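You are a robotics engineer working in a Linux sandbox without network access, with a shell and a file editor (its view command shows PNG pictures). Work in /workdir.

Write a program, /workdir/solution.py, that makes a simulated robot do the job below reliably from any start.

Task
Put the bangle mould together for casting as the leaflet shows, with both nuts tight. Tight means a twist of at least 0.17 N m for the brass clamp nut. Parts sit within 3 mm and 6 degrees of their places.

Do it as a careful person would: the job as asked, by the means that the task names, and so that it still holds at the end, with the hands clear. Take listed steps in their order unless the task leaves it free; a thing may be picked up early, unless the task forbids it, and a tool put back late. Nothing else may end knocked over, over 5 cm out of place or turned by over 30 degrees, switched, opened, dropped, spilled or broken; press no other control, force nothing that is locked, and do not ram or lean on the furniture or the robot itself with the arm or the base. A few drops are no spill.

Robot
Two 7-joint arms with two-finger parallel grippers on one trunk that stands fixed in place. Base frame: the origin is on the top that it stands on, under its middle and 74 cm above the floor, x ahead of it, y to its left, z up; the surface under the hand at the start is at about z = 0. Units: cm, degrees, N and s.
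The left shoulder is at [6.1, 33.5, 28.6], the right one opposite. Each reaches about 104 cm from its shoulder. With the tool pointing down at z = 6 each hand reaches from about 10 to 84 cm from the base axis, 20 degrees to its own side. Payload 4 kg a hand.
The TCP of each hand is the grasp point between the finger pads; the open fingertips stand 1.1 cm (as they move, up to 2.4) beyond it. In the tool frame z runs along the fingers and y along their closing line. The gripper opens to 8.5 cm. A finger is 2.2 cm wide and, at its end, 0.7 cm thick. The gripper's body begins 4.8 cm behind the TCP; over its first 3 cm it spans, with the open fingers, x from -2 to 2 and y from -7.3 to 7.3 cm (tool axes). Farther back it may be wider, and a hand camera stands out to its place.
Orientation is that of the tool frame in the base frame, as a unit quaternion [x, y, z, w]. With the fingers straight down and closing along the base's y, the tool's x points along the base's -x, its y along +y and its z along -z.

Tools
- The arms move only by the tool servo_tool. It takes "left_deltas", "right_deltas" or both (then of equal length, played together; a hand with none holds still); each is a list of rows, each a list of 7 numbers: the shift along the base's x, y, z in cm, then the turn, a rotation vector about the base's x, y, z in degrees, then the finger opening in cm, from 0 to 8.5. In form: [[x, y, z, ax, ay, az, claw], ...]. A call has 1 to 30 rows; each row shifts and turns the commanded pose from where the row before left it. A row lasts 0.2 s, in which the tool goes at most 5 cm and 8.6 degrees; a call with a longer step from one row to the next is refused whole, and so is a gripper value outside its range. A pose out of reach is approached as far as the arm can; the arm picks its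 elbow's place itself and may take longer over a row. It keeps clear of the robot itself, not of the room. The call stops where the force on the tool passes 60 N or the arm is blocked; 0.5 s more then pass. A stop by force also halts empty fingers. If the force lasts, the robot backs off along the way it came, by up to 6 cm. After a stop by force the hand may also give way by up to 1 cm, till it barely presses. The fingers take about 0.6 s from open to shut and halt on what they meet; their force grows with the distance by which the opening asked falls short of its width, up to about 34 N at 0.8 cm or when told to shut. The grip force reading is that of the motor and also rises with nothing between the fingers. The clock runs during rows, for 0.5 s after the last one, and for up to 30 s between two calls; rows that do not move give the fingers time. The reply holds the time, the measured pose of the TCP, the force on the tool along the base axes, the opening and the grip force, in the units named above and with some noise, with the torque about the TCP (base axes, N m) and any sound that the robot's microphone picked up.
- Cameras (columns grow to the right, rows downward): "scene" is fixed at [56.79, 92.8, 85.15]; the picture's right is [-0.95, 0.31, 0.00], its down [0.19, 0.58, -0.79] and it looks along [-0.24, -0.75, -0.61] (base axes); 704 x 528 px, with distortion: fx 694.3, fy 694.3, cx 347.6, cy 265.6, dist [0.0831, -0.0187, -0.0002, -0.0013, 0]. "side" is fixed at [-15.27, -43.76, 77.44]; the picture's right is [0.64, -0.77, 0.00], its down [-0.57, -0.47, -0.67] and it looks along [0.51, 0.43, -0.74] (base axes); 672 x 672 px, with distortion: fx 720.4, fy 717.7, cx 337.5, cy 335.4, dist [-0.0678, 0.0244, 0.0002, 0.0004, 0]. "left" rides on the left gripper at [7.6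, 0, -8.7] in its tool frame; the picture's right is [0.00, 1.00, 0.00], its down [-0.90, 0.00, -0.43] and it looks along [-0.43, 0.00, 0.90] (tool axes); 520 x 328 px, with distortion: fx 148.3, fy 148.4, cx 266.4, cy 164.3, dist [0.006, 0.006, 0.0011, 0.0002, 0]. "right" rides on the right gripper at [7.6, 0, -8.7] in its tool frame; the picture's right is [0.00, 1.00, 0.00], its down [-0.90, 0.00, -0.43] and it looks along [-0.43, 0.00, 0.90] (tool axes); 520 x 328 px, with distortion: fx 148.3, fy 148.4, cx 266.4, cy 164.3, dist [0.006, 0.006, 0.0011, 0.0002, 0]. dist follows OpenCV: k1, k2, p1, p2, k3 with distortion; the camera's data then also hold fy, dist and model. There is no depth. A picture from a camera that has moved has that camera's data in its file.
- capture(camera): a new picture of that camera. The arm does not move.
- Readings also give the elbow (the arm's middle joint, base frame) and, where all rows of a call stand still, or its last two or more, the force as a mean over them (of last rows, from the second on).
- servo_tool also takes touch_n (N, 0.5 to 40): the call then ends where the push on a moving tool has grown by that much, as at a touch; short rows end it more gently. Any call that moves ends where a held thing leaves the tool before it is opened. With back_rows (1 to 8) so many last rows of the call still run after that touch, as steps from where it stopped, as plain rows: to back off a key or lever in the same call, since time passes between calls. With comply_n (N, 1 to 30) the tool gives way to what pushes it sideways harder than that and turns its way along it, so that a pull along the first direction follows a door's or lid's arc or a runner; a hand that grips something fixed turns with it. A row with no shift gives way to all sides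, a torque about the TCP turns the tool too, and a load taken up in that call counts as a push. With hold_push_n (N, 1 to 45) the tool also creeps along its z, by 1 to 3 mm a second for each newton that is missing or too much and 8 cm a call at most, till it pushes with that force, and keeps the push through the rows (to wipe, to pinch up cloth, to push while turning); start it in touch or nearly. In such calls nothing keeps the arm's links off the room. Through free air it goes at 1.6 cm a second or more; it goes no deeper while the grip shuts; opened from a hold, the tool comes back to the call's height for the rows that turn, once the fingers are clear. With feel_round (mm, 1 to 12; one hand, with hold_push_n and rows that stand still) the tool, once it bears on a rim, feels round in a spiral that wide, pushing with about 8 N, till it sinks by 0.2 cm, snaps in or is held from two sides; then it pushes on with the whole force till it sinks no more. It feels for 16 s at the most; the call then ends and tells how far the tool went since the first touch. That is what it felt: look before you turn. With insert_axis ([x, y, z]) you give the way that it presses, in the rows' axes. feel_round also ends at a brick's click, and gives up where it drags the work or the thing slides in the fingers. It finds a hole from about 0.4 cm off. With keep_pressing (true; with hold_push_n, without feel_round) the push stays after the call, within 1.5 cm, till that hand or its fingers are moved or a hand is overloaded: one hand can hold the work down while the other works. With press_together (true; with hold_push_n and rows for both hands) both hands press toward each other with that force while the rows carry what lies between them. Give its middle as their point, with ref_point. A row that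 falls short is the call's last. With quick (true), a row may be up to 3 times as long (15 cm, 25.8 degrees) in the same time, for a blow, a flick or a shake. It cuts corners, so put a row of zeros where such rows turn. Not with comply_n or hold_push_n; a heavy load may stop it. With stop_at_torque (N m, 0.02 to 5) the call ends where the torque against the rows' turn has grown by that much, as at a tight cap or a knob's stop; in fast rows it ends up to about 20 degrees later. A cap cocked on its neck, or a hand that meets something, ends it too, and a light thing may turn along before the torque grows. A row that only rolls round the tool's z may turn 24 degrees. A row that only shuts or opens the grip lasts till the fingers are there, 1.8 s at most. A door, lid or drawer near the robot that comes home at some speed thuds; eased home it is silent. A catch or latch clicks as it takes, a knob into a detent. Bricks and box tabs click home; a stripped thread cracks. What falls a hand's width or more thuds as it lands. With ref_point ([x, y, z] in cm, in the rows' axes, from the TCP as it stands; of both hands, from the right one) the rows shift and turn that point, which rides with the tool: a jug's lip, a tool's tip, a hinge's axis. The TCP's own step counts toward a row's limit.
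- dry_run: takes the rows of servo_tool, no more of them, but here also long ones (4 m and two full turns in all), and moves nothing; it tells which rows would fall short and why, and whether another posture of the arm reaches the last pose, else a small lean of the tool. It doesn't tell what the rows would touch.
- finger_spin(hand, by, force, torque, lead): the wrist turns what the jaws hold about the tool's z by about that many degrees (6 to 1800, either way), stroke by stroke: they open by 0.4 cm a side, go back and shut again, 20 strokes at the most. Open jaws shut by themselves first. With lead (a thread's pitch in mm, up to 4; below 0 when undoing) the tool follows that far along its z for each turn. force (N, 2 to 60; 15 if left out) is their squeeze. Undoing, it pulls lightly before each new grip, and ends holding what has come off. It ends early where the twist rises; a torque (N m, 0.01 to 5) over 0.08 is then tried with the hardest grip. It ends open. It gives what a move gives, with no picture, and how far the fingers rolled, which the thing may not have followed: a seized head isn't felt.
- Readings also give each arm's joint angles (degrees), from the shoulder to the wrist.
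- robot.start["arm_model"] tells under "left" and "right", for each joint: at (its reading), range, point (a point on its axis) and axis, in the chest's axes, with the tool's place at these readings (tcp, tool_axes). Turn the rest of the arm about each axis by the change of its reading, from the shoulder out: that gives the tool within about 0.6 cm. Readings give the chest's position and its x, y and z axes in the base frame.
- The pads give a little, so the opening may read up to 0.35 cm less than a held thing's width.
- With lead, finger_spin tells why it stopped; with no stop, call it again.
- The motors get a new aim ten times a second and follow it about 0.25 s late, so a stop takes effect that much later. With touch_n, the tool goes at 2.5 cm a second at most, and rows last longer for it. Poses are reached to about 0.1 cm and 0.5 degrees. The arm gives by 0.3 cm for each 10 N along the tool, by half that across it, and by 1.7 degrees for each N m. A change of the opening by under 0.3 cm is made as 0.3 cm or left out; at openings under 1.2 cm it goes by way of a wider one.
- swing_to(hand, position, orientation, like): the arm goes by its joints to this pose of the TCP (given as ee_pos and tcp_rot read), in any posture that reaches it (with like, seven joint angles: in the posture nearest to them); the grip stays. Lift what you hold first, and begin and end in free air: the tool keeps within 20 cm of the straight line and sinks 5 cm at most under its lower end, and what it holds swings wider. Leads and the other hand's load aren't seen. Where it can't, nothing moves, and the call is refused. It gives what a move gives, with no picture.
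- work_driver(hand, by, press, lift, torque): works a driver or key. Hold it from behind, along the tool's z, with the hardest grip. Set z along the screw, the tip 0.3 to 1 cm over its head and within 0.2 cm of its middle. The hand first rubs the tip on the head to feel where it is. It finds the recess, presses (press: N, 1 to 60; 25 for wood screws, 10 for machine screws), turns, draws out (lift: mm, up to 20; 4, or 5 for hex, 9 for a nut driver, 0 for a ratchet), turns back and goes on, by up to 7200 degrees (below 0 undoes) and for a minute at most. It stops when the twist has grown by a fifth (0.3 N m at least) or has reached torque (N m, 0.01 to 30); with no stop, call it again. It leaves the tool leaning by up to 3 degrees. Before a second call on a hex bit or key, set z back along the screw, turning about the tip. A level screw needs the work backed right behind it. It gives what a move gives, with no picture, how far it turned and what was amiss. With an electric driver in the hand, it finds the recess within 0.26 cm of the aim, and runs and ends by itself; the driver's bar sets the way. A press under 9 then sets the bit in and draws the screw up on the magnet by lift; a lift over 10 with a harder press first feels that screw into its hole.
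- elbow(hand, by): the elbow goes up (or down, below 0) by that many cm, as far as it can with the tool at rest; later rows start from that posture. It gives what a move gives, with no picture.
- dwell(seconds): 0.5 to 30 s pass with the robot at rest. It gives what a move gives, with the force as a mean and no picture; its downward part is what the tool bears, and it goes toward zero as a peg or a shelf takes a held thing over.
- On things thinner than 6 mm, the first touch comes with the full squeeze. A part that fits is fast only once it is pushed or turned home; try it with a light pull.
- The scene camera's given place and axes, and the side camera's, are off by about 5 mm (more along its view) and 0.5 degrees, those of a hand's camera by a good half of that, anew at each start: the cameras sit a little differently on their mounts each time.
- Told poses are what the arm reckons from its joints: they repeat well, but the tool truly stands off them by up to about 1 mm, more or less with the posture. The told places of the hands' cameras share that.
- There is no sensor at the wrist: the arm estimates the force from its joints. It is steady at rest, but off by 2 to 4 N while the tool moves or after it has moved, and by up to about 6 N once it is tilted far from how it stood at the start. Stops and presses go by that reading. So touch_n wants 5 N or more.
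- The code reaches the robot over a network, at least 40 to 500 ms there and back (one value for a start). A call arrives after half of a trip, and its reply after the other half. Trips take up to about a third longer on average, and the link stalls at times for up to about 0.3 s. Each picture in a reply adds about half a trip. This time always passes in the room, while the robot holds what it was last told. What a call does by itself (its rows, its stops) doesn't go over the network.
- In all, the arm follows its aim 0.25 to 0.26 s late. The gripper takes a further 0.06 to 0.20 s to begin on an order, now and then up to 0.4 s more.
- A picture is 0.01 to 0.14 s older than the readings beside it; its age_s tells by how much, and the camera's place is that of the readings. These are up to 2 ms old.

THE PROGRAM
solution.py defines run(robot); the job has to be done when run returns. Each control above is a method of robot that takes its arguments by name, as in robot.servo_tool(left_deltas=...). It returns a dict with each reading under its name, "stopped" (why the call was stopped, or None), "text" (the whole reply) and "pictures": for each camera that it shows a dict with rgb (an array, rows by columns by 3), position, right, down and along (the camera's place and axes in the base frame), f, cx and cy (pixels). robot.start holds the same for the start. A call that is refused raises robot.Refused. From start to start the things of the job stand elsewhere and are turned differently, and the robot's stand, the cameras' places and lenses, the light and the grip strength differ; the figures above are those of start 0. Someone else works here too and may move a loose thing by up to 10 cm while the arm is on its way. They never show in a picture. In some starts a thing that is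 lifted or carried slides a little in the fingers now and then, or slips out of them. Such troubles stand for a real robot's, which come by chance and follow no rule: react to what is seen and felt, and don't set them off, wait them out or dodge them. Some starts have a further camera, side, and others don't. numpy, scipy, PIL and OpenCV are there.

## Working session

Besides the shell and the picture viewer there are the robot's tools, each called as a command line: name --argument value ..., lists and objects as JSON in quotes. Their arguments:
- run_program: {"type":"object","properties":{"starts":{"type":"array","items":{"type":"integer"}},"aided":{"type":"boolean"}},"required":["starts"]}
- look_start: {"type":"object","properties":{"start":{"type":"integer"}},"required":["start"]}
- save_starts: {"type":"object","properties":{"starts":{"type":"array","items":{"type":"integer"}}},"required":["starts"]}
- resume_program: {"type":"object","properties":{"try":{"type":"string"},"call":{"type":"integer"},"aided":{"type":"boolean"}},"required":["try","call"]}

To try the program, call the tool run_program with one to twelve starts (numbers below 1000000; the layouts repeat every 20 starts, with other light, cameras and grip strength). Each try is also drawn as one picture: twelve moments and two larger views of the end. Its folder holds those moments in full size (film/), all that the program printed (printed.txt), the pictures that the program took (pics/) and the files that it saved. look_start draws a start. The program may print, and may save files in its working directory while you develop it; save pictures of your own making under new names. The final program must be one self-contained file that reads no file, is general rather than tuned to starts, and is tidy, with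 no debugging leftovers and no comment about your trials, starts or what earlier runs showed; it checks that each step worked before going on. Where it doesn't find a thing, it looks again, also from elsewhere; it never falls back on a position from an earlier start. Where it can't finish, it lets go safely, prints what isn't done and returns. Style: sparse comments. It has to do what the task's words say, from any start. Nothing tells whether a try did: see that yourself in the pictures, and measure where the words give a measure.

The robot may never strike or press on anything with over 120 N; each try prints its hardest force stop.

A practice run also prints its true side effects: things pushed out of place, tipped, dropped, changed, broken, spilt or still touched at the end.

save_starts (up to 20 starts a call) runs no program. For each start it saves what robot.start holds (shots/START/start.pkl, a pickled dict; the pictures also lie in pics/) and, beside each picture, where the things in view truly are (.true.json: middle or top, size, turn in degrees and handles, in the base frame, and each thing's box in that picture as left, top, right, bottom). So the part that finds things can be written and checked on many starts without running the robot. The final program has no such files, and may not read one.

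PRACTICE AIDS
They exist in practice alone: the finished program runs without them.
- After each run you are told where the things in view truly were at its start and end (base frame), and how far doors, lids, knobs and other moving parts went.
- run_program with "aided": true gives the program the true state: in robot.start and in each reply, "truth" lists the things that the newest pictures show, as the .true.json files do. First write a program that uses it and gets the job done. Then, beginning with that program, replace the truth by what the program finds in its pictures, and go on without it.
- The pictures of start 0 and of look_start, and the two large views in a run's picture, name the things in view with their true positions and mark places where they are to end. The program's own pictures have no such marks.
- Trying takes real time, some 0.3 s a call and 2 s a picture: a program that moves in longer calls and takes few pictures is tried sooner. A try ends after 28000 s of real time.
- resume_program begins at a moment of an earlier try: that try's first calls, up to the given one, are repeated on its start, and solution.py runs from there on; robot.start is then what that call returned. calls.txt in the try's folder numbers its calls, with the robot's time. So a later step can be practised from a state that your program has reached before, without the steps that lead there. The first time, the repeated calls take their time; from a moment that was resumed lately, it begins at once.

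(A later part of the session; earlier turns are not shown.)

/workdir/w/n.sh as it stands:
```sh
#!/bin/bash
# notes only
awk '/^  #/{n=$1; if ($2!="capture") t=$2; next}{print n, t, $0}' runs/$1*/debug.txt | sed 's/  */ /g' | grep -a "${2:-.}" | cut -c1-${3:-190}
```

```bash
cd /workdir; w/s.sh 064_start249;  grep -v "capture\|route\|swing_to" runs/064_start249/debug.txt | cut -c1-190 | sed -n 1,60p
```

```text
#13 1401.3 pouring cone r 25,-5 y199 l0 RELAY TURNED90 #27 CH [ 0. -0. -0.35] 0.0 0.54  #33 !the pouring cone lies awkwardly 
#33 1473.4 pouring cone l 29,-6 y90 l-40 #41 !the pouring cone keeps moving 
#41 1493.5 pouring cone l 29,-6 y90 l-40 G:0.04 L:0.7 -0.0 
#81 1565.0 REVIEW 
#102 1605.3 vent tube r 40,-13 y45 l0 RELAY #119 !the right arm: stopped (right hand): the held thing left the t 
#136 1696.3 vent tube r 30,-8 y94 l-35 G:-0.02 L:-0.0 
#173 1771.7 REVIEW
   track plate [ 0.08 -0.1   0.  ] 0.42 m0.81 s0.59
   locate pouring cone [23.92 -5.25  1.76] t74 y-71.0 r0.69 m0.77 c0.76; [23.99 -5.96  1.77] t177 y95.5 r0.34 m0.48 c0.63;
PICK pouring cone right [ 24.62  -4.82   2.98 199.04   0.    -0.  ] [ 56.33  33.68   0.   126.93  -0.    19.39 -37.27] RELAY CORNER90
  #16 1417.8 servo_tool r  [27.55, -13.38, 11.29] F [0.8, 0.3, 0.7] T [0.11, 0.08, 0.04] w 8.5 0.1 J [42, 17, 1, 131, -1, 32, -22]
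  #18 1419.5 servo_tool r  [24.54, -4.78, 11.25] F [3.3, -1.1, 2.7] T [0.16, 0.59, 0.08] w 8.5 0.1 J [56, 22, 0, 123, 0, 36, -37]
   locate pouring cone [23.88 -5.18  1.69] t74 y-70.4 r0.93 m0.87 c0.76; [23.88 -5.18  1.69] t74 y-70.4 r0.93 m0.87 c0.76;
  #20 1424.6 servo_tool r  [24.62, -4.71, 11.3] F [2.0, 0.1, 1.4] T [-0.07, 0.26, 0.05] w 6.24 0.1 J [56, 22, 0, 123, 0, 36, -37]
  #21 1425.6 servo_tool r  [24.62, -4.71, 11.3] F [2.1, 0.0, 1.5] T [-0.04, 0.27, 0.04] w 6.24 0.1 J [56, 22, 0, 123, 0, 36, -37]
  #22 1429.4 servo_tool r {'touch_n': 7} [24.61, -4.71, 3.89] F [1.1, 1.1, 1.7] T [-0.08, 0.21, 0.24] w 6.24 0.1 J [56, 32, 0, 126, 0, 21, -37]
  #23 1431.2 servo_tool r {'touch_n': 7} [24.6, -4.78, 2.72] F [1.5, 2.4, 2.3] T [-0.36, 0.24, 0.03] w 6.24 0.1 J [56, 34, 0, 127, 0, 19, -37]
  #24 1432.8 servo_tool r  [24.6, -4.77, 2.76] F [1.2, 2.3, 3.0] T [-0.37, 0.22, 0.04] w 4.45 25.1 J [56, 34, 0, 127, 0, 19, -37]
   in hand [-0.5  -0.    0.34] 0.0 0.41  [0.41 0.41 0.38 0.38 0.4  0.4 ]
  #26 1434.6 servo_tool r  [24.6, -4.76, 5.3] F [0.4, -0.2, 1.1] T [0.04, 0.12, 0.01] w 4.41 25.4 J [56, 30, 0, 126, 0, 24, -37]
   in hand [ 0.   -0.   -0.35] 0.0 0.54 CHANGED [0.54 0.53 0.32 0.32 0.53 0.54]
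   shift 7.8 [28.21 -7.96  2.8   0.    0.    0.  ]
  #28 1456.9 servo_tool r  [24.58, -4.7, 9.04] F [3.1, -1.2, 2.3] T [0.25, 0.52, 0.12] w 4.41 24.4 J [56, 25, 0, 124, 0, 31, -37]
  #30 1467.3 servo_tool r  [28.2, -7.94, 5.3] F [0.6, -0.1, 2.7] T [0.11, 0.2, 0.06] w 4.41 24.8 J [47, 30, -1, 127, 1, 24, 130]
  #31 1470.2 servo_tool r {'touch_n': 7} [28.17, -7.98, 2.82] F [1.4, 1.0, 1.2] T [-0.25, 0.2, 0.21] w 4.41 24.3 J [47, 34, -1, 128, 2, 19, 130] stopped in row 11 (right hand): the force on 
  #32 1471.6 servo_tool r  [28.17, -7.98, 2.82] F [1.6, 1.4, 0.2] T [-0.29, 0.2, 0.22] w 4.99 0.0 J [47, 34, -1, 128, 2, 19, 130]
  #33 1473.4 servo_tool r  [28.17, -7.97, 7.34] F [1.8, -0.1, 0.4] T [0.01, 0.16, 0.03] w 4.99 0.0 J [46, 27, -2, 126, 2, 28, 129]
TROUBLE the pouring cone lies awkwardly
PICK pouring cone left [ 28.99  -5.76   3.45  89.77 -40.     0.  ] [ 39.13  44.48   0.   134.98  51.59 -39.66  -0.64]  
  #34 1476.9 servo_tool r  [28.18, -7.91, 9.02] F [1.3, 1.0, 1.8] T [-0.25, 0.19, 0.04] w 8.5 0.1 J [46, 24, -3, 125, 2, 31, 129]
  #38 1491.8 servo_tool l  [35.3, -12.12, 11.34] F [-0.1, -2.1, 0.9] T [0.28, -0.12, 0.25] w 8.5 0.0 J [56, 32, 5, 126, 34, -20, -23]
  #40 1493.5 servo_tool l  [28.97, -5.8, 11.44] F [0.9, -1.7, 2.3] T [0.39, -0.04, 0.08] w 8.5 0.0 J [35, 30, -5, 133, 71, -29, -24]
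   locate pouring cone [29.   -7.99  1.85] t72 y89.9 r1.01 m0.93 c0.92; [29.   -7.99  1.86] t72 y89.9 r1.01 m0.93 c0.92;
TROUBLE the pouring cone keeps moving
PICK pouring cone left [ 29.    -6.02   3.65  89.91 -40.    -0.  ] [ 39.55  44.1    0.   134.75  51.61 -39.27  -1.39]  
  #44 1503.5 servo_tool l  [35.39, -12.35, 11.33] F [2.1, 0.2, 0.5] T [-0.2, 0.04, -0.11] w 8.5 0.0 J [56, 32, 6, 125, 35, -20, -24]
  #46 1505.3 servo_tool l  [28.97, -6.06, 11.38] F [0.4, -2.0, 0.8] T [0.25, -0.13, 0.14] w 8.5 0.0 J [35, 30, -6, 133, 70, -28, -23]
   locate pouring cone [28.98 -7.99  1.85] t72 y90.2 r1.08 m0.93 c0.93; [28.98 -7.99  1.86] t72 y90.2 r1.08 m0.93 c0.93;
  #48 1511.4 servo_tool l  [28.97, -6.07, 11.35] F [0.2, -2.2, 1.0] T [0.3, -0.14, 0.17] w 4.21 0.0 J [35, 30, -6, 133, 70, -29, -23]
  #49 1512.4 servo_tool l  [28.97, -6.07, 11.35] F [0.1, -2.3, 1.1] T [0.31, -0.15, 0.17] w 4.21 0.1 J [35, 30, -6, 133, 70, -29, -23]
  #50 1516.0 servo_tool l {'touch_n': 7} [28.94, -6.03, 4.67] F [1.6, -2.1, 1.0] T [0.25, 0.0, -0.08] w 4.21 0.0 J [41, 42, 1, 135, 54, -39, -5]
  #51 1517.8 servo_tool l {'touch_n': 7} [28.97, -6.03, 3.49] F [1.9, -3.0, 1.3] T [0.37, 0.05, -0.02] w 4.21 0.1 J [41, 44, 2, 135, 52, -40, -2]
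  #52 1519.4 servo_tool l  [28.97, -6.03, 3.49] F [2.0, -3.0, 1.3] T [0.37, 0.05, -0.01] w 3.0 22.6 J [41, 44, 2, 135, 52, -40, -2]
   in hand [-0.08 -0.    0.08] 0.0 0.96  [0.96 0.96]
  #54 1521.0 servo_tool l  [28.96, -6.01, 5.98] F [1.2, -0.8, 1.4] T [0.18, 0.04, 0.05] w 3.0 22.6 J [39, 40, 0, 135, 56, -36, -7]
   in hand [ 0.02 -0.   -0.03] 0.0 0.96  [0.96 0.96]
  #56 1527.7 servo_tool l  [28.97, -5.97, 16.04] F [2.8, -1.9, -0.7] T [0.16, 0.13, -0.17] w 3.0 22.5 J [30, 22, -12, 131, 89, -25, -45]
  #57 1528.8 servo_tool l  [29.0, -6.02, 13.97] F [2.1, 0.0, 2.3] T [0.19, 0.06, -0.01] w 3.0 22.4 J [30, 26, -12, 132, 80, -25, -34]
   in hand [-0.05  0.   -0.05] -0.0 0.80  [0.8  0.88]
  #61 1539.9 servo_tool l  [36.53, 16.7, 13.42] F [0.5, -2.1, 1.8] T [0.41, -0.02, 0.02] w 2.92 20.9 J [3, 26, 3, 123, -44, 50, -40]
   in hand [-0.03  0.   -0.02] -0.0 0.80  [0.8 0.8]
  #63 1541.7 servo_tool l  [27.8, 19.04, 13.4] F [2.1, -1.1, 1.3] T [0.25, 0.14, -0.07] w 2.92 20.6 J [-2, 19, 4, 138, -46, 46, -31]
   in hand [-0.05  0.   -0.04] -0.0 0.78  [0.78 0.83]
   track plate [0.12 0.07 0.  ] 0.01 m0.76 s0.60
PLACE pouring cone [ 27.83  18.99   7.92 255.    32.35   0.  ] [ -4.62  29.85   0.   140.6  -57.8   36.55 -15.22]
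  #65 1543.7 servo_tool l  [26.28, 19.26, 10.68] F [-0.2, -0.5, 2.2] T [0.23, -0.16, 0.04] w 2.92 20.5 J [-4, 23, 2, 142, -52, 40, -21]
  #66 1546.9 servo_tool l {'touch_n': 7} [26.29, 19.22, 8.69] F [0.0, -0.5, 3.0] T [0.17, -0.26, 0.13] w 2.92 20.8 J [-5, 28, 0, 143, -58, 36, -15] stopped in row 13 (left hand): the force o
   gauge 0.04
  #67 1548.1 servo_tool l  [26.25, 19.26, 10.68] F [0.0, -2.3, 0.0] T [0.28, -0.2, 0.08] w 2.92 21.1 J [-4, 23, 2, 142, -52, 40, -21]
  #68 1549.5 servo_tool l  [27.9, 19.08, 9.44] F [1.2, -0.3, 0.0] T [0.01, 0.0, 0.08] w 2.92 20.6 J [-4, 27, 1, 140, -54, 39, -20]
  #69 1550.5 servo_tool l  [27.9, 19.09, 9.45] F [1.2, -0.2, 0.0] T [0.0, 0.01, 0.08] w 2.92 21.0 J [-4, 27, 1, 140, -54, 39, -20]
  #70 1552.5 servo_tool l {'touch_n': 7} [27.98, 19.06, 8.68] F [0.0, -0.9, 2.5] T [0.22, -0.16, 0.19] w 2.92 21.1 J [-4, 28, 1, 140, -56, 38, -18] stopped in row 7 (left hand): the force on
   lowered 0 0.72 [0. 0. 0.] 0.0
  #71 1553.4 servo_tool l  [27.93, 19.06, 8.97] F [0.8, -0.2, 2.2] T [0.19, -0.08, 0.08] w 2.92 21.0 J [-4, 28, 1, 140, -55, 38, -19]
  #72 1554.4 servo_tool l  [27.93, 19.06, 8.96] F [0.8, -0.3, 2.2] T [0.21, -0.08, 0.08] w 2.92 20.5 J [-4, 28, 1, 140, -55, 38, -19]
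  #73 1556.7 servo_tool l {'touch_n': 7} [27.89, 19.12, 7.93] F [1.6, -2.0, 1.5] T [0.28, 0.18, -0.06] w 2.92 20.3 J [-5, 30, 0, 140, -58, 36, -16] stopped in row 9 (left hand): the force on
   lowered 1 -0.03 [-0.06  0.05  0.  ] -0.0
```

```bash
cd /workdir && ls && ls w | head -100 && wc -l src/* && cat w/final.py && cat w/build.sh
```

```text
__pycache__
pics
runs
shots
solution.py
src
start0
w
a.png
b.png
build.sh
c.png
chk.py
col.pkl
dbg.py
dragt.py
e1.py
e2.py
e3.py
e4.py
e5.py
e6.py
e7.py
e81.py
e85.py
ed.py
fin.py
final.py
fresh.py
grab.py
head.py
layouts.pkl
m003.pkl
m_scene0.png
m_scene1.png
m_side0.png
m_side1.png
mont.py
n.sh
nospin.py
o1.txt
o2.txt
o3.txt
off.py
off44.py
p.sh
replay.py
res.py
res249.py
res249c.py
res_91_474.py
restore.py
rim.py
rim2.py
rockt.py
s.sh
solution_050.py
solution_057.py
solution_058.py
solution_final.py
src_020
src_023
src_029
src_038
src_043
src_044
src_046
src_048
src_054
src_057
src_final
st
st.py
states.pkl
t1.py
t10.py
t11.py
t12.py
t13.py
t14.py
t15.py
t16.py
t17.py
t18.py
t19.py
t2.py
t20.py
t20_44.py
t21.py
t22.py
t23.py
t24.py
t25.py
t26.py
t27.py
t28.py
t29.py
t3.py
t30.py
t31.py
t32.py
t33.py
t34.py
t35.py
t36.py
t37.py
t38.py
t39.py
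  225 src/a_motion.py
  247 src/b_vision.py
  222 src/c_parts.py
  200 src/d_plan.py
  246 src/e_find.py
  679 src/f_job.py
 1819 total
import re,ast,sys
text=''.join(open(f'src/{f}.py').read() for f in 'a_motion b_vision c_parts d_plan e_find f_job'.split())
lines=[l for l in text.split('\n') if not re.match(r'\s*note\(',l)]
out='\n'.join(lines)
assert 'note' not in out
tree=ast.parse(out)
open(sys.argv[1] if len(sys.argv)>1 else 'solution.py','w').write(out)
print(len(lines),'lines; longest',sorted(((len(l),i+1) for i,l in enumerate(lines)),reverse=True)[:14])
# unused names
names=[n.id for n in ast.walk(tree) if isinstance(n,ast.Name) and isinstance(n.ctx,ast.Load)]+[n.attr for n in ast.walk(tree) if isinstance(n,ast.Attribute) and isinstance(n.ctx,ast.Load)]
for n in ast.walk(tree):
    if isinstance(n,(ast.FunctionDef,ast.ClassDef)) and n.name not in names and not n.name.startswith('__'): print('unused def',n.name)
    if isinstance(n,ast.Attribute) and isinstance(n.ctx,ast.Store) and n.attr not in names: print('unused attr',n.attr,n.lineno)
    if isinstance(n,ast.FunctionDef):
        loads={m.id for m in ast.walk(n) if isinstance(m,ast.Name) and isinstance(m.ctx,ast.Load)}
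        for m in ast.walk(n):
            if isinstance(m,ast.Name) and isinstance(m.ctx,ast.Store) and m.id not in loads and m.id!='_': print('unused local',n.name,m.id,m.lineno)
        for a in n.args.args:
            if a.arg not in loads and a.arg!='self': print('unused arg',n.name,a.arg)
for n in tree.body:
    if isinstance(n,ast.Assign):
        for m in ast.walk(n):
            if isinstance(m,ast.Name) and isinstance(m.ctx,ast.Store) and m.id not in names: print('unused global',m.id)
#!/bin/bash
# build.sh [extra files...]  : development build
cat src/a_motion.py src/b_vision.py src/c_parts.py src/d_plan.py src/e_find.py src/f_job.py "$@" w/dbg.py > solution.py
python -m py_compile solution.py
```

```bash
cd /workdir && diff -ru w/src_057 src | head -400
```

```text
diff -ru w/src_057/c_parts.py src/c_parts.py
--- w/src_057/c_parts.py	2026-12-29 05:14:38.463949185 +0000
+++ src/c_parts.py	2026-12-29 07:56:51.496046388 +0000
@@ -24,9 +24,10 @@
 class Grasp:
     """Where the fingers take a part: the point on its top, the width, the depth, and the closing line's turn from x."""
 
-    def __init__(self, at, width, depth, turned=0.0, slack=1.2):
+    def __init__(self, at, width, depth, turned=0.0, slack=1.2, aside=0.0):
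         self.at, self.width, self.depth, self.turned = np.array(at, float), width, depth, turned
         self.pinch, self.opening = self.at - depth / 2 * UP, width + slack
+        self.aside, self.endwise = aside, turned == 90
 
 
 class Kind:
@@ -43,11 +44,16 @@
         """After how many degrees the outline repeats."""
         return 360 if self is SHELL else 180
 
-    def makeshifts(self):
-        """Skewed grasps for shifting a round part that lies on its side; the jaws turn it square as they shut."""
+    def skewed(self):
+        """Grasps for shifting a round part that lies on its side; the jaws turn it square as they shut."""
         best, skews = self.grasps[0], (-20, 20, -35, 35, -50, 50)
         return tuple(Grasp(best.at, best.width, best.depth, skew, 1.2 + abs(skew) / 14) for skew in skews)
 
+    def endwise(self):
+        """Grasps by both ends, with the edges of the pads, for one that has rolled against something."""
+        length = self.shape.height
+        return tuple(Grasp(length * UP, length, length, 90, 2.0, aside) for aside in (0.8, -0.8))
+
 
 SHELL_SIDE = [(0, 3.77), (0, 4.7), (4.4, 4.7), (5.8, 3.3), (5.8, 0)]
 
@@ -89,7 +95,7 @@
 class Part(Body):
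     def __init__(self, kind, p, R):
         super().__init__(kind.shape, p, R)
-        self.kind, self.fitted, self.shifted, self.tight = kind, kind is BASE, False, False
+        self.kind, self.fitted, self.shifted, self.tight, self.balks = kind, kind is BASE, False, False, 0
 
     @property
     def level(self):
@@ -120,9 +126,15 @@
         return [self.at(piece) for piece in self.kind.bulk]
 
     def grasps(self, shifting):
+        """The grasps worth trying; where a lying part balks the fingers, tries across it and by its ends take turns."""
         if self.tipped:
             return (CORE_RIM,) * shifting
-        return self.kind.grasps + (self.kind.makeshifts() if self.lying and shifting else ())
+        if not self.lying:
+            return self.kind.grasps
+        by_ends = self.kind.endwise() if abs(self.R[2, 2]) < 0.3 else ()
+        if by_ends and self.balks % 4 >= 2:
+            return by_ends * shifting
+        return self.kind.grasps + (self.kind.skewed() + by_ends) * shifting
 
     def handle(self, grasp):
         """The point at which the part is taken, and how far below it the fingertips go."""
@@ -136,7 +148,8 @@
         point, depth = self.handle(grasp)
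         rolls = np.degrees(np.arctan2(frame(yaws)[:, :, 1] @ -self.R[:, 2], self.R[2, 2])) * (self.kind is PLATE)
         side = 1.0 if lean > 0 else -1.0
-        corner = point + frame(yaws, 0, rolls) @ [side * max(0.0, 1.1 - 1.5 * np.sin(np.radians(abs(lean)))), 0, depth]
+        beyond = side * max(0.0, 1.1 - 1.5 * np.sin(np.radians(abs(lean)))) + grasp.aside * (abs(lean) <= 15)
+        corner = point + frame(yaws, 0, rolls) @ [beyond, 0, depth]
         return pose_at(corner - frame(yaws, lean, rolls) @ [1.1 * side, 0, tip_reach(grasp.width)], yaws, lean, rolls)
 
 
@@ -149,6 +162,8 @@
         self.upright, self.origin = part.upright or self.kind.big, np.r_[part.middle[:2], part.heights.min()]
         R = tool_R.T @ part.R @ turn([0, 0, grasp.turned])
         axis, across = unit(R[:, 2] * [1, 0, 1]), np.array([0, 1.0 if R[1, 0] > 0 else -1.0, 0])
+        if grasp.endwise:
+            axis, across = unit(R[:, 2] * [0, 1, 0]), UP
         self.R = np.c_[across, np.cross(axis, across), axis] @ turn([0, 0, -grasp.turned])
         self.p = (part.at(grasp.pinch) - tool_p) @ tool_R * [1, 0, 1] - self.R @ grasp.pinch
 
@@ -158,8 +173,8 @@
 
     @property
     def lean(self):
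-        """The tool's lean at which the part stands upright."""
-        return np.degrees(np.arctan2(-self.R[0, 2], -self.R[2, 2]))
+        """The tool's lean at which the part stands upright; one held by its ends counts as lying across the tool."""
+        return 90.0 if self.grasp.endwise else np.degrees(np.arctan2(-self.R[0, 2], -self.R[2, 2]))
 
     @property
     def tilt(self):
diff -ru w/src_057/d_plan.py src/d_plan.py
--- w/src_057/d_plan.py	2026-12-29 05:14:38.464108292 +0000
+++ src/d_plan.py	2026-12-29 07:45:31.454689549 +0000
@@ -3,6 +3,7 @@
 # ---------------------------------------------------------------- getting about
 
 EVERY_WAY = np.arange(0, 360, 15.0)
+FINGER_CORNERS = 16
 
 
 class Bench:
@@ -31,7 +32,7 @@
 
     def obstacles(self, skip):
         """Balls (x, y, z, radius) that stand for the parts, the arms' columns and the two ends of the leaflet."""
-        end = np.array([(x, 0, z) for z in range(0, 27, 2) for x in np.arange(z / 2, 19, 3)])
+        end = np.array([(x, 0, z) for z in range(0, 27, 2) for x in np.arange(max(z / 2, 2.5), 19, 3)])
         groups = [(part.at(part.kind.points), 0.0) for part in self.parts if part is not skip]
         groups += [(arm.shoulder + np.arange(0, 26, 2)[:, None] * UP, 5.2) for arm in self.arms]
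         groups += [(corner + end, 1.2) for corner in self.leaflet]
@@ -53,9 +54,10 @@
         beside = np.r_[self.links(idle, parked[None])[0], [pose[:3] + 4 * UP, pose[:3] + 10 * UP]]
         foot_x, foot_y, _ = self.leaflet.T
         short, past = np.interp(y, foot_y, foot_x) - x, np.maximum(foot_y[0] - y, y - foot_y[1])
-        limits = [np.maximum(0.9 * (short + z / 2), past) - 1, short + 17, self.sides[0] - y, self.sides[1] + y,
+        berth = np.where(np.arange(len(thick)) < FINGER_CORNERS, -0.7, 1.0)
+        limits = [np.maximum(0.9 * (short + z / 2), past) - berth, short + 17, self.sides[0] - y, self.sides[1] + y,
                   np.hypot(x, y) - 10, np.linalg.norm(body[:, :, None] - beside, axis=3).min(2) - 10]
-        gaps = [np.min(limits, 0) - thick, (z - thick - 1.7)[:, 16:]]
+        gaps = [np.min(limits, 0) - thick, (z - thick - 1.7)[:, FINGER_CORNERS:]]
         obstacles = self.obstacles(skip)
         local = (obstacles[:, :3] - p[:, None]) @ R
         local[..., 1] = abs(local[..., 1])
@@ -167,7 +169,7 @@
         leans = sorted(np.arange(-55, 56, 5.0), key=lambda lean: abs(lean + 0.1 - ideal))
         for grasp, lean in itertools.product(part.grasps(not seat), leans):
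             slant = abs(lean - ideal) / 15 if ideal else abs(lean) / 8 + 2 * bool(lean)
-            slant += 8 * bool(grasp.turned) + abs(grasp.turned) / 10
+            slant += 8 * bool(grasp.turned) + min(abs(grasp.turned) / 10, 5)
             if slant > best[0] or (abs(lean) > 40 and part.upright):
                 continue
             across = grasp.turned + (bearing(part.R[:, 2]) if lying else part.yaw + 90)
diff -ru w/src_057/f_job.py src/f_job.py
--- w/src_057/f_job.py	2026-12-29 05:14:38.464138006 +0000
+++ src/f_job.py	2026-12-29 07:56:51.496661838 +0000
@@ -225,7 +225,7 @@
         resting = found[0].level or (not kind.big and abs(found[0].R[2, 2]) < 0.3)
         for above in found[0].heights.min() - np.array([0, FELT]):
             found[0].p[2] -= above * (resting and abs(above) < 0.22)
-        found[0].shifted = part.shifted
+        found[0].shifted, found[0].balks = part.shifted, part.balks
         self.parts.insert(0, found[0])
         return found[0]
 
@@ -267,16 +267,18 @@
         arm.play(arm.still(2))
         left = arm.lower(offset(grip, back), 0.5)
         left = left + 1.0 if left else arm.lower(grip if part.upright else raised(grip, -0.15), 0.25)
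+        part.balks += 1
         if left > part.handle(grasp)[1] + (-0.5 if part.upright else 0.05):
-            self.blocked.append((grip, 4))
+            self.blocked.append((grip, 1 if grasp.endwise else 4))
             raise Trouble(f'something is in the way of the {kind.name}')
         if left:
             arm.go(raised(arm.aim, 0.1))
         arm.grip(grasp.width - 1.0)
         if not arm.holds(grasp.width):
             arm.grip(grasp.opening)
+            self.blocked += [(grip, 1)] * grasp.endwise
             raise Trouble(f'the fingers missed the {kind.name}')
-        arm.load = Load(part, grasp, arm.p, arm.R)
+        arm.load, part.balks = Load(part, grasp, arm.p, arm.R), 0
         arm.load.home = arm.aim, arm.joints
         if part.level and kind.big and part.p[2] < 0.7:
             self.vacated.append(arm.load.origin)
@@ -351,6 +353,7 @@
         if np.linalg.norm(seen.middle - part.middle) < 0.7:
             pose = offset(pose, seen.middle - part.middle - 0.8 * UP)
             able = np.isfinite(strain(arm.reach(offset(pose, np.outer(np.linspace(0, DRAG, 6), way)), joints)))
+            self.blocked.append((pose, 3))
             self.stroke(arm, pose, DRAG * able.mean() * way, True)
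             self.spot(seen, self.inspect(arm, pose, joints))
 
@@ -506,6 +509,7 @@
             raise Trouble(f'the {kind.name} is not to be found')
         expected, *move = self.next_move(kind)
         if not move:
+            expected.balks += 1
             self.drag(expected)
             raise Trouble(f'no hand can take the {kind.name} where it is')
         seat, arm, grasp, grip, joints = move
```

```bash
cd /workdir && cp -r src w/src_065 && cat w/t20.py | head -50 && w/build.sh && timeout 500 python w/t20.py 2>&1 | tail -30
```

```text
exec(open('w/off.py').read())
log=pickle.load(open('runs/017_start42/log.pkl','rb'));rob=types.SimpleNamespace(start=log[0][2])
print(rob.start['arm_model']['left']['range'])
def note(*a): pass
for n in map(int,sys.argv[1:]) if len(sys.argv)>1 else range(20):
    job=Job(rob);job.parts=truth(n)
    for p in job.parts:
        if p.kind is BASE: p.p[2]=0
    room(job,n)
    out=[]
    for kind in STEPS:
        try:
            part,seat,arm,grasp,grip,joints=job.next_move(kind)
            out.append(f'{kind.name[:4]} {arm.side[0]}{grip[4]:.0f}'+' CORNER'*bool(grasp.turned))
            if not seat:
                L=arm.load=Load(part,grasp,grip[:3],frame(*grip[3:]));L.home=grip,joints;job.travel=lambda *a:0;job.set_down=lambda arm,pose:L.follow(pose[:3],frame(*pose[3:]));job.shift(arm);arm.load=None
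                part,seat,arm,grasp,grip,joints=job.next_move(kind);out[-1]+=f' RELAY {arm.side[0]}{grip[4]:.0f} {bool(seat)}';seat=seat or job.seats(kind)[0]
        except Trouble as e:
            part=job.loose(kind)[0];out.append(f'{kind.name[:4]} FAIL{part.middle}');seat=job.seats(kind)[0]
        if kind.big: job.vacated.append(np.r_[part.middle[:2],.5])
        part.p,part.R,part.fitted=seat.p,turn([0,0,seat.yaw]),True
    print(n,' | '.join(out))
[[-175.0, 175.0], [-126.0, 126.0], [-175.0, 175.0], [2.0, 145.0], [-175.0, 175.0], [-117.0, 117.0], [-175.0, 175.0]]
0 core l15 | half l0 | half l0 | plat r0 | nut r0 | nut r5 | vent r15 | pour r0
1 core l10 | half l0 | half l0 | plat r0 | nut r15 | nut r15 | vent r0 | pour r0
2 core l25 | half l15 | half l5 | plat r0 | nut r5 | nut r20 | vent r15 | pour r5
3 core l0 | half l0 | half l0 | plat r0 | nut r0 | nut r10 | vent r-40 | pour r0
4 core l5 | half l0 | half l0 | plat r0 | nut r0 | nut r5 | vent r20 | pour r-20
5 core l25 | half l5 | half l5 | plat r0 | nut r0 | nut r0 | vent r0 | pour r10
6 core l5 | half l0 | half l0 | plat r0 | nut r0 | nut r0 | vent r5 | pour r0
7 core l0 | half l0 | half l0 | plat r0 | nut r0 | nut r0 | vent r0 | pour r0
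8 core l0 | half l0 | half l0 | plat r0 | nut r0 | nut r10 | vent r0 | pour r0
9 core l25 | half l5 | half l5 | plat r0 | nut r10 | nut r20 | vent r0 | pour r0
10 core l20 | half l0 | half l5 | plat r0 | nut r10 | nut r20 | vent r25 | pour r0
11 core l25 | half l5 | half l5 | plat r0 | nut r0 | nut r15 | vent r-40 | pour r30
12 core l25 | half l0 | half l5 | plat r0 | nut r0 | nut r5 | vent r5 | pour r30
13 core l0 | half l0 | half l0 | plat r0 | nut r10 | nut r20 | vent r0 | pour r10
14 core l10 | half l0 | half l0 | plat r0 | nut r10 | nut r10 | vent r0 | pour r-35
15 core l15 | half l0 | half l5 | plat r5 | nut r15 | nut r20 | vent r0 | pour r10
16 core l0 | half l0 | half l0 | plat r0 | nut r0 | nut r20 | vent r10 | pour r0
17 core l15 | half l0 | half l0 | plat r0 | nut r0 | nut r15 | vent r0 | pour r10
18 core l20 | half l0 | half l5 | plat r0 | nut r15 | nut r25 | vent r10 | pour r10
19 core l25 | half l5 | half l15 | plat r0 | nut r0 | nut r15 | vent r10 | pour r10
```

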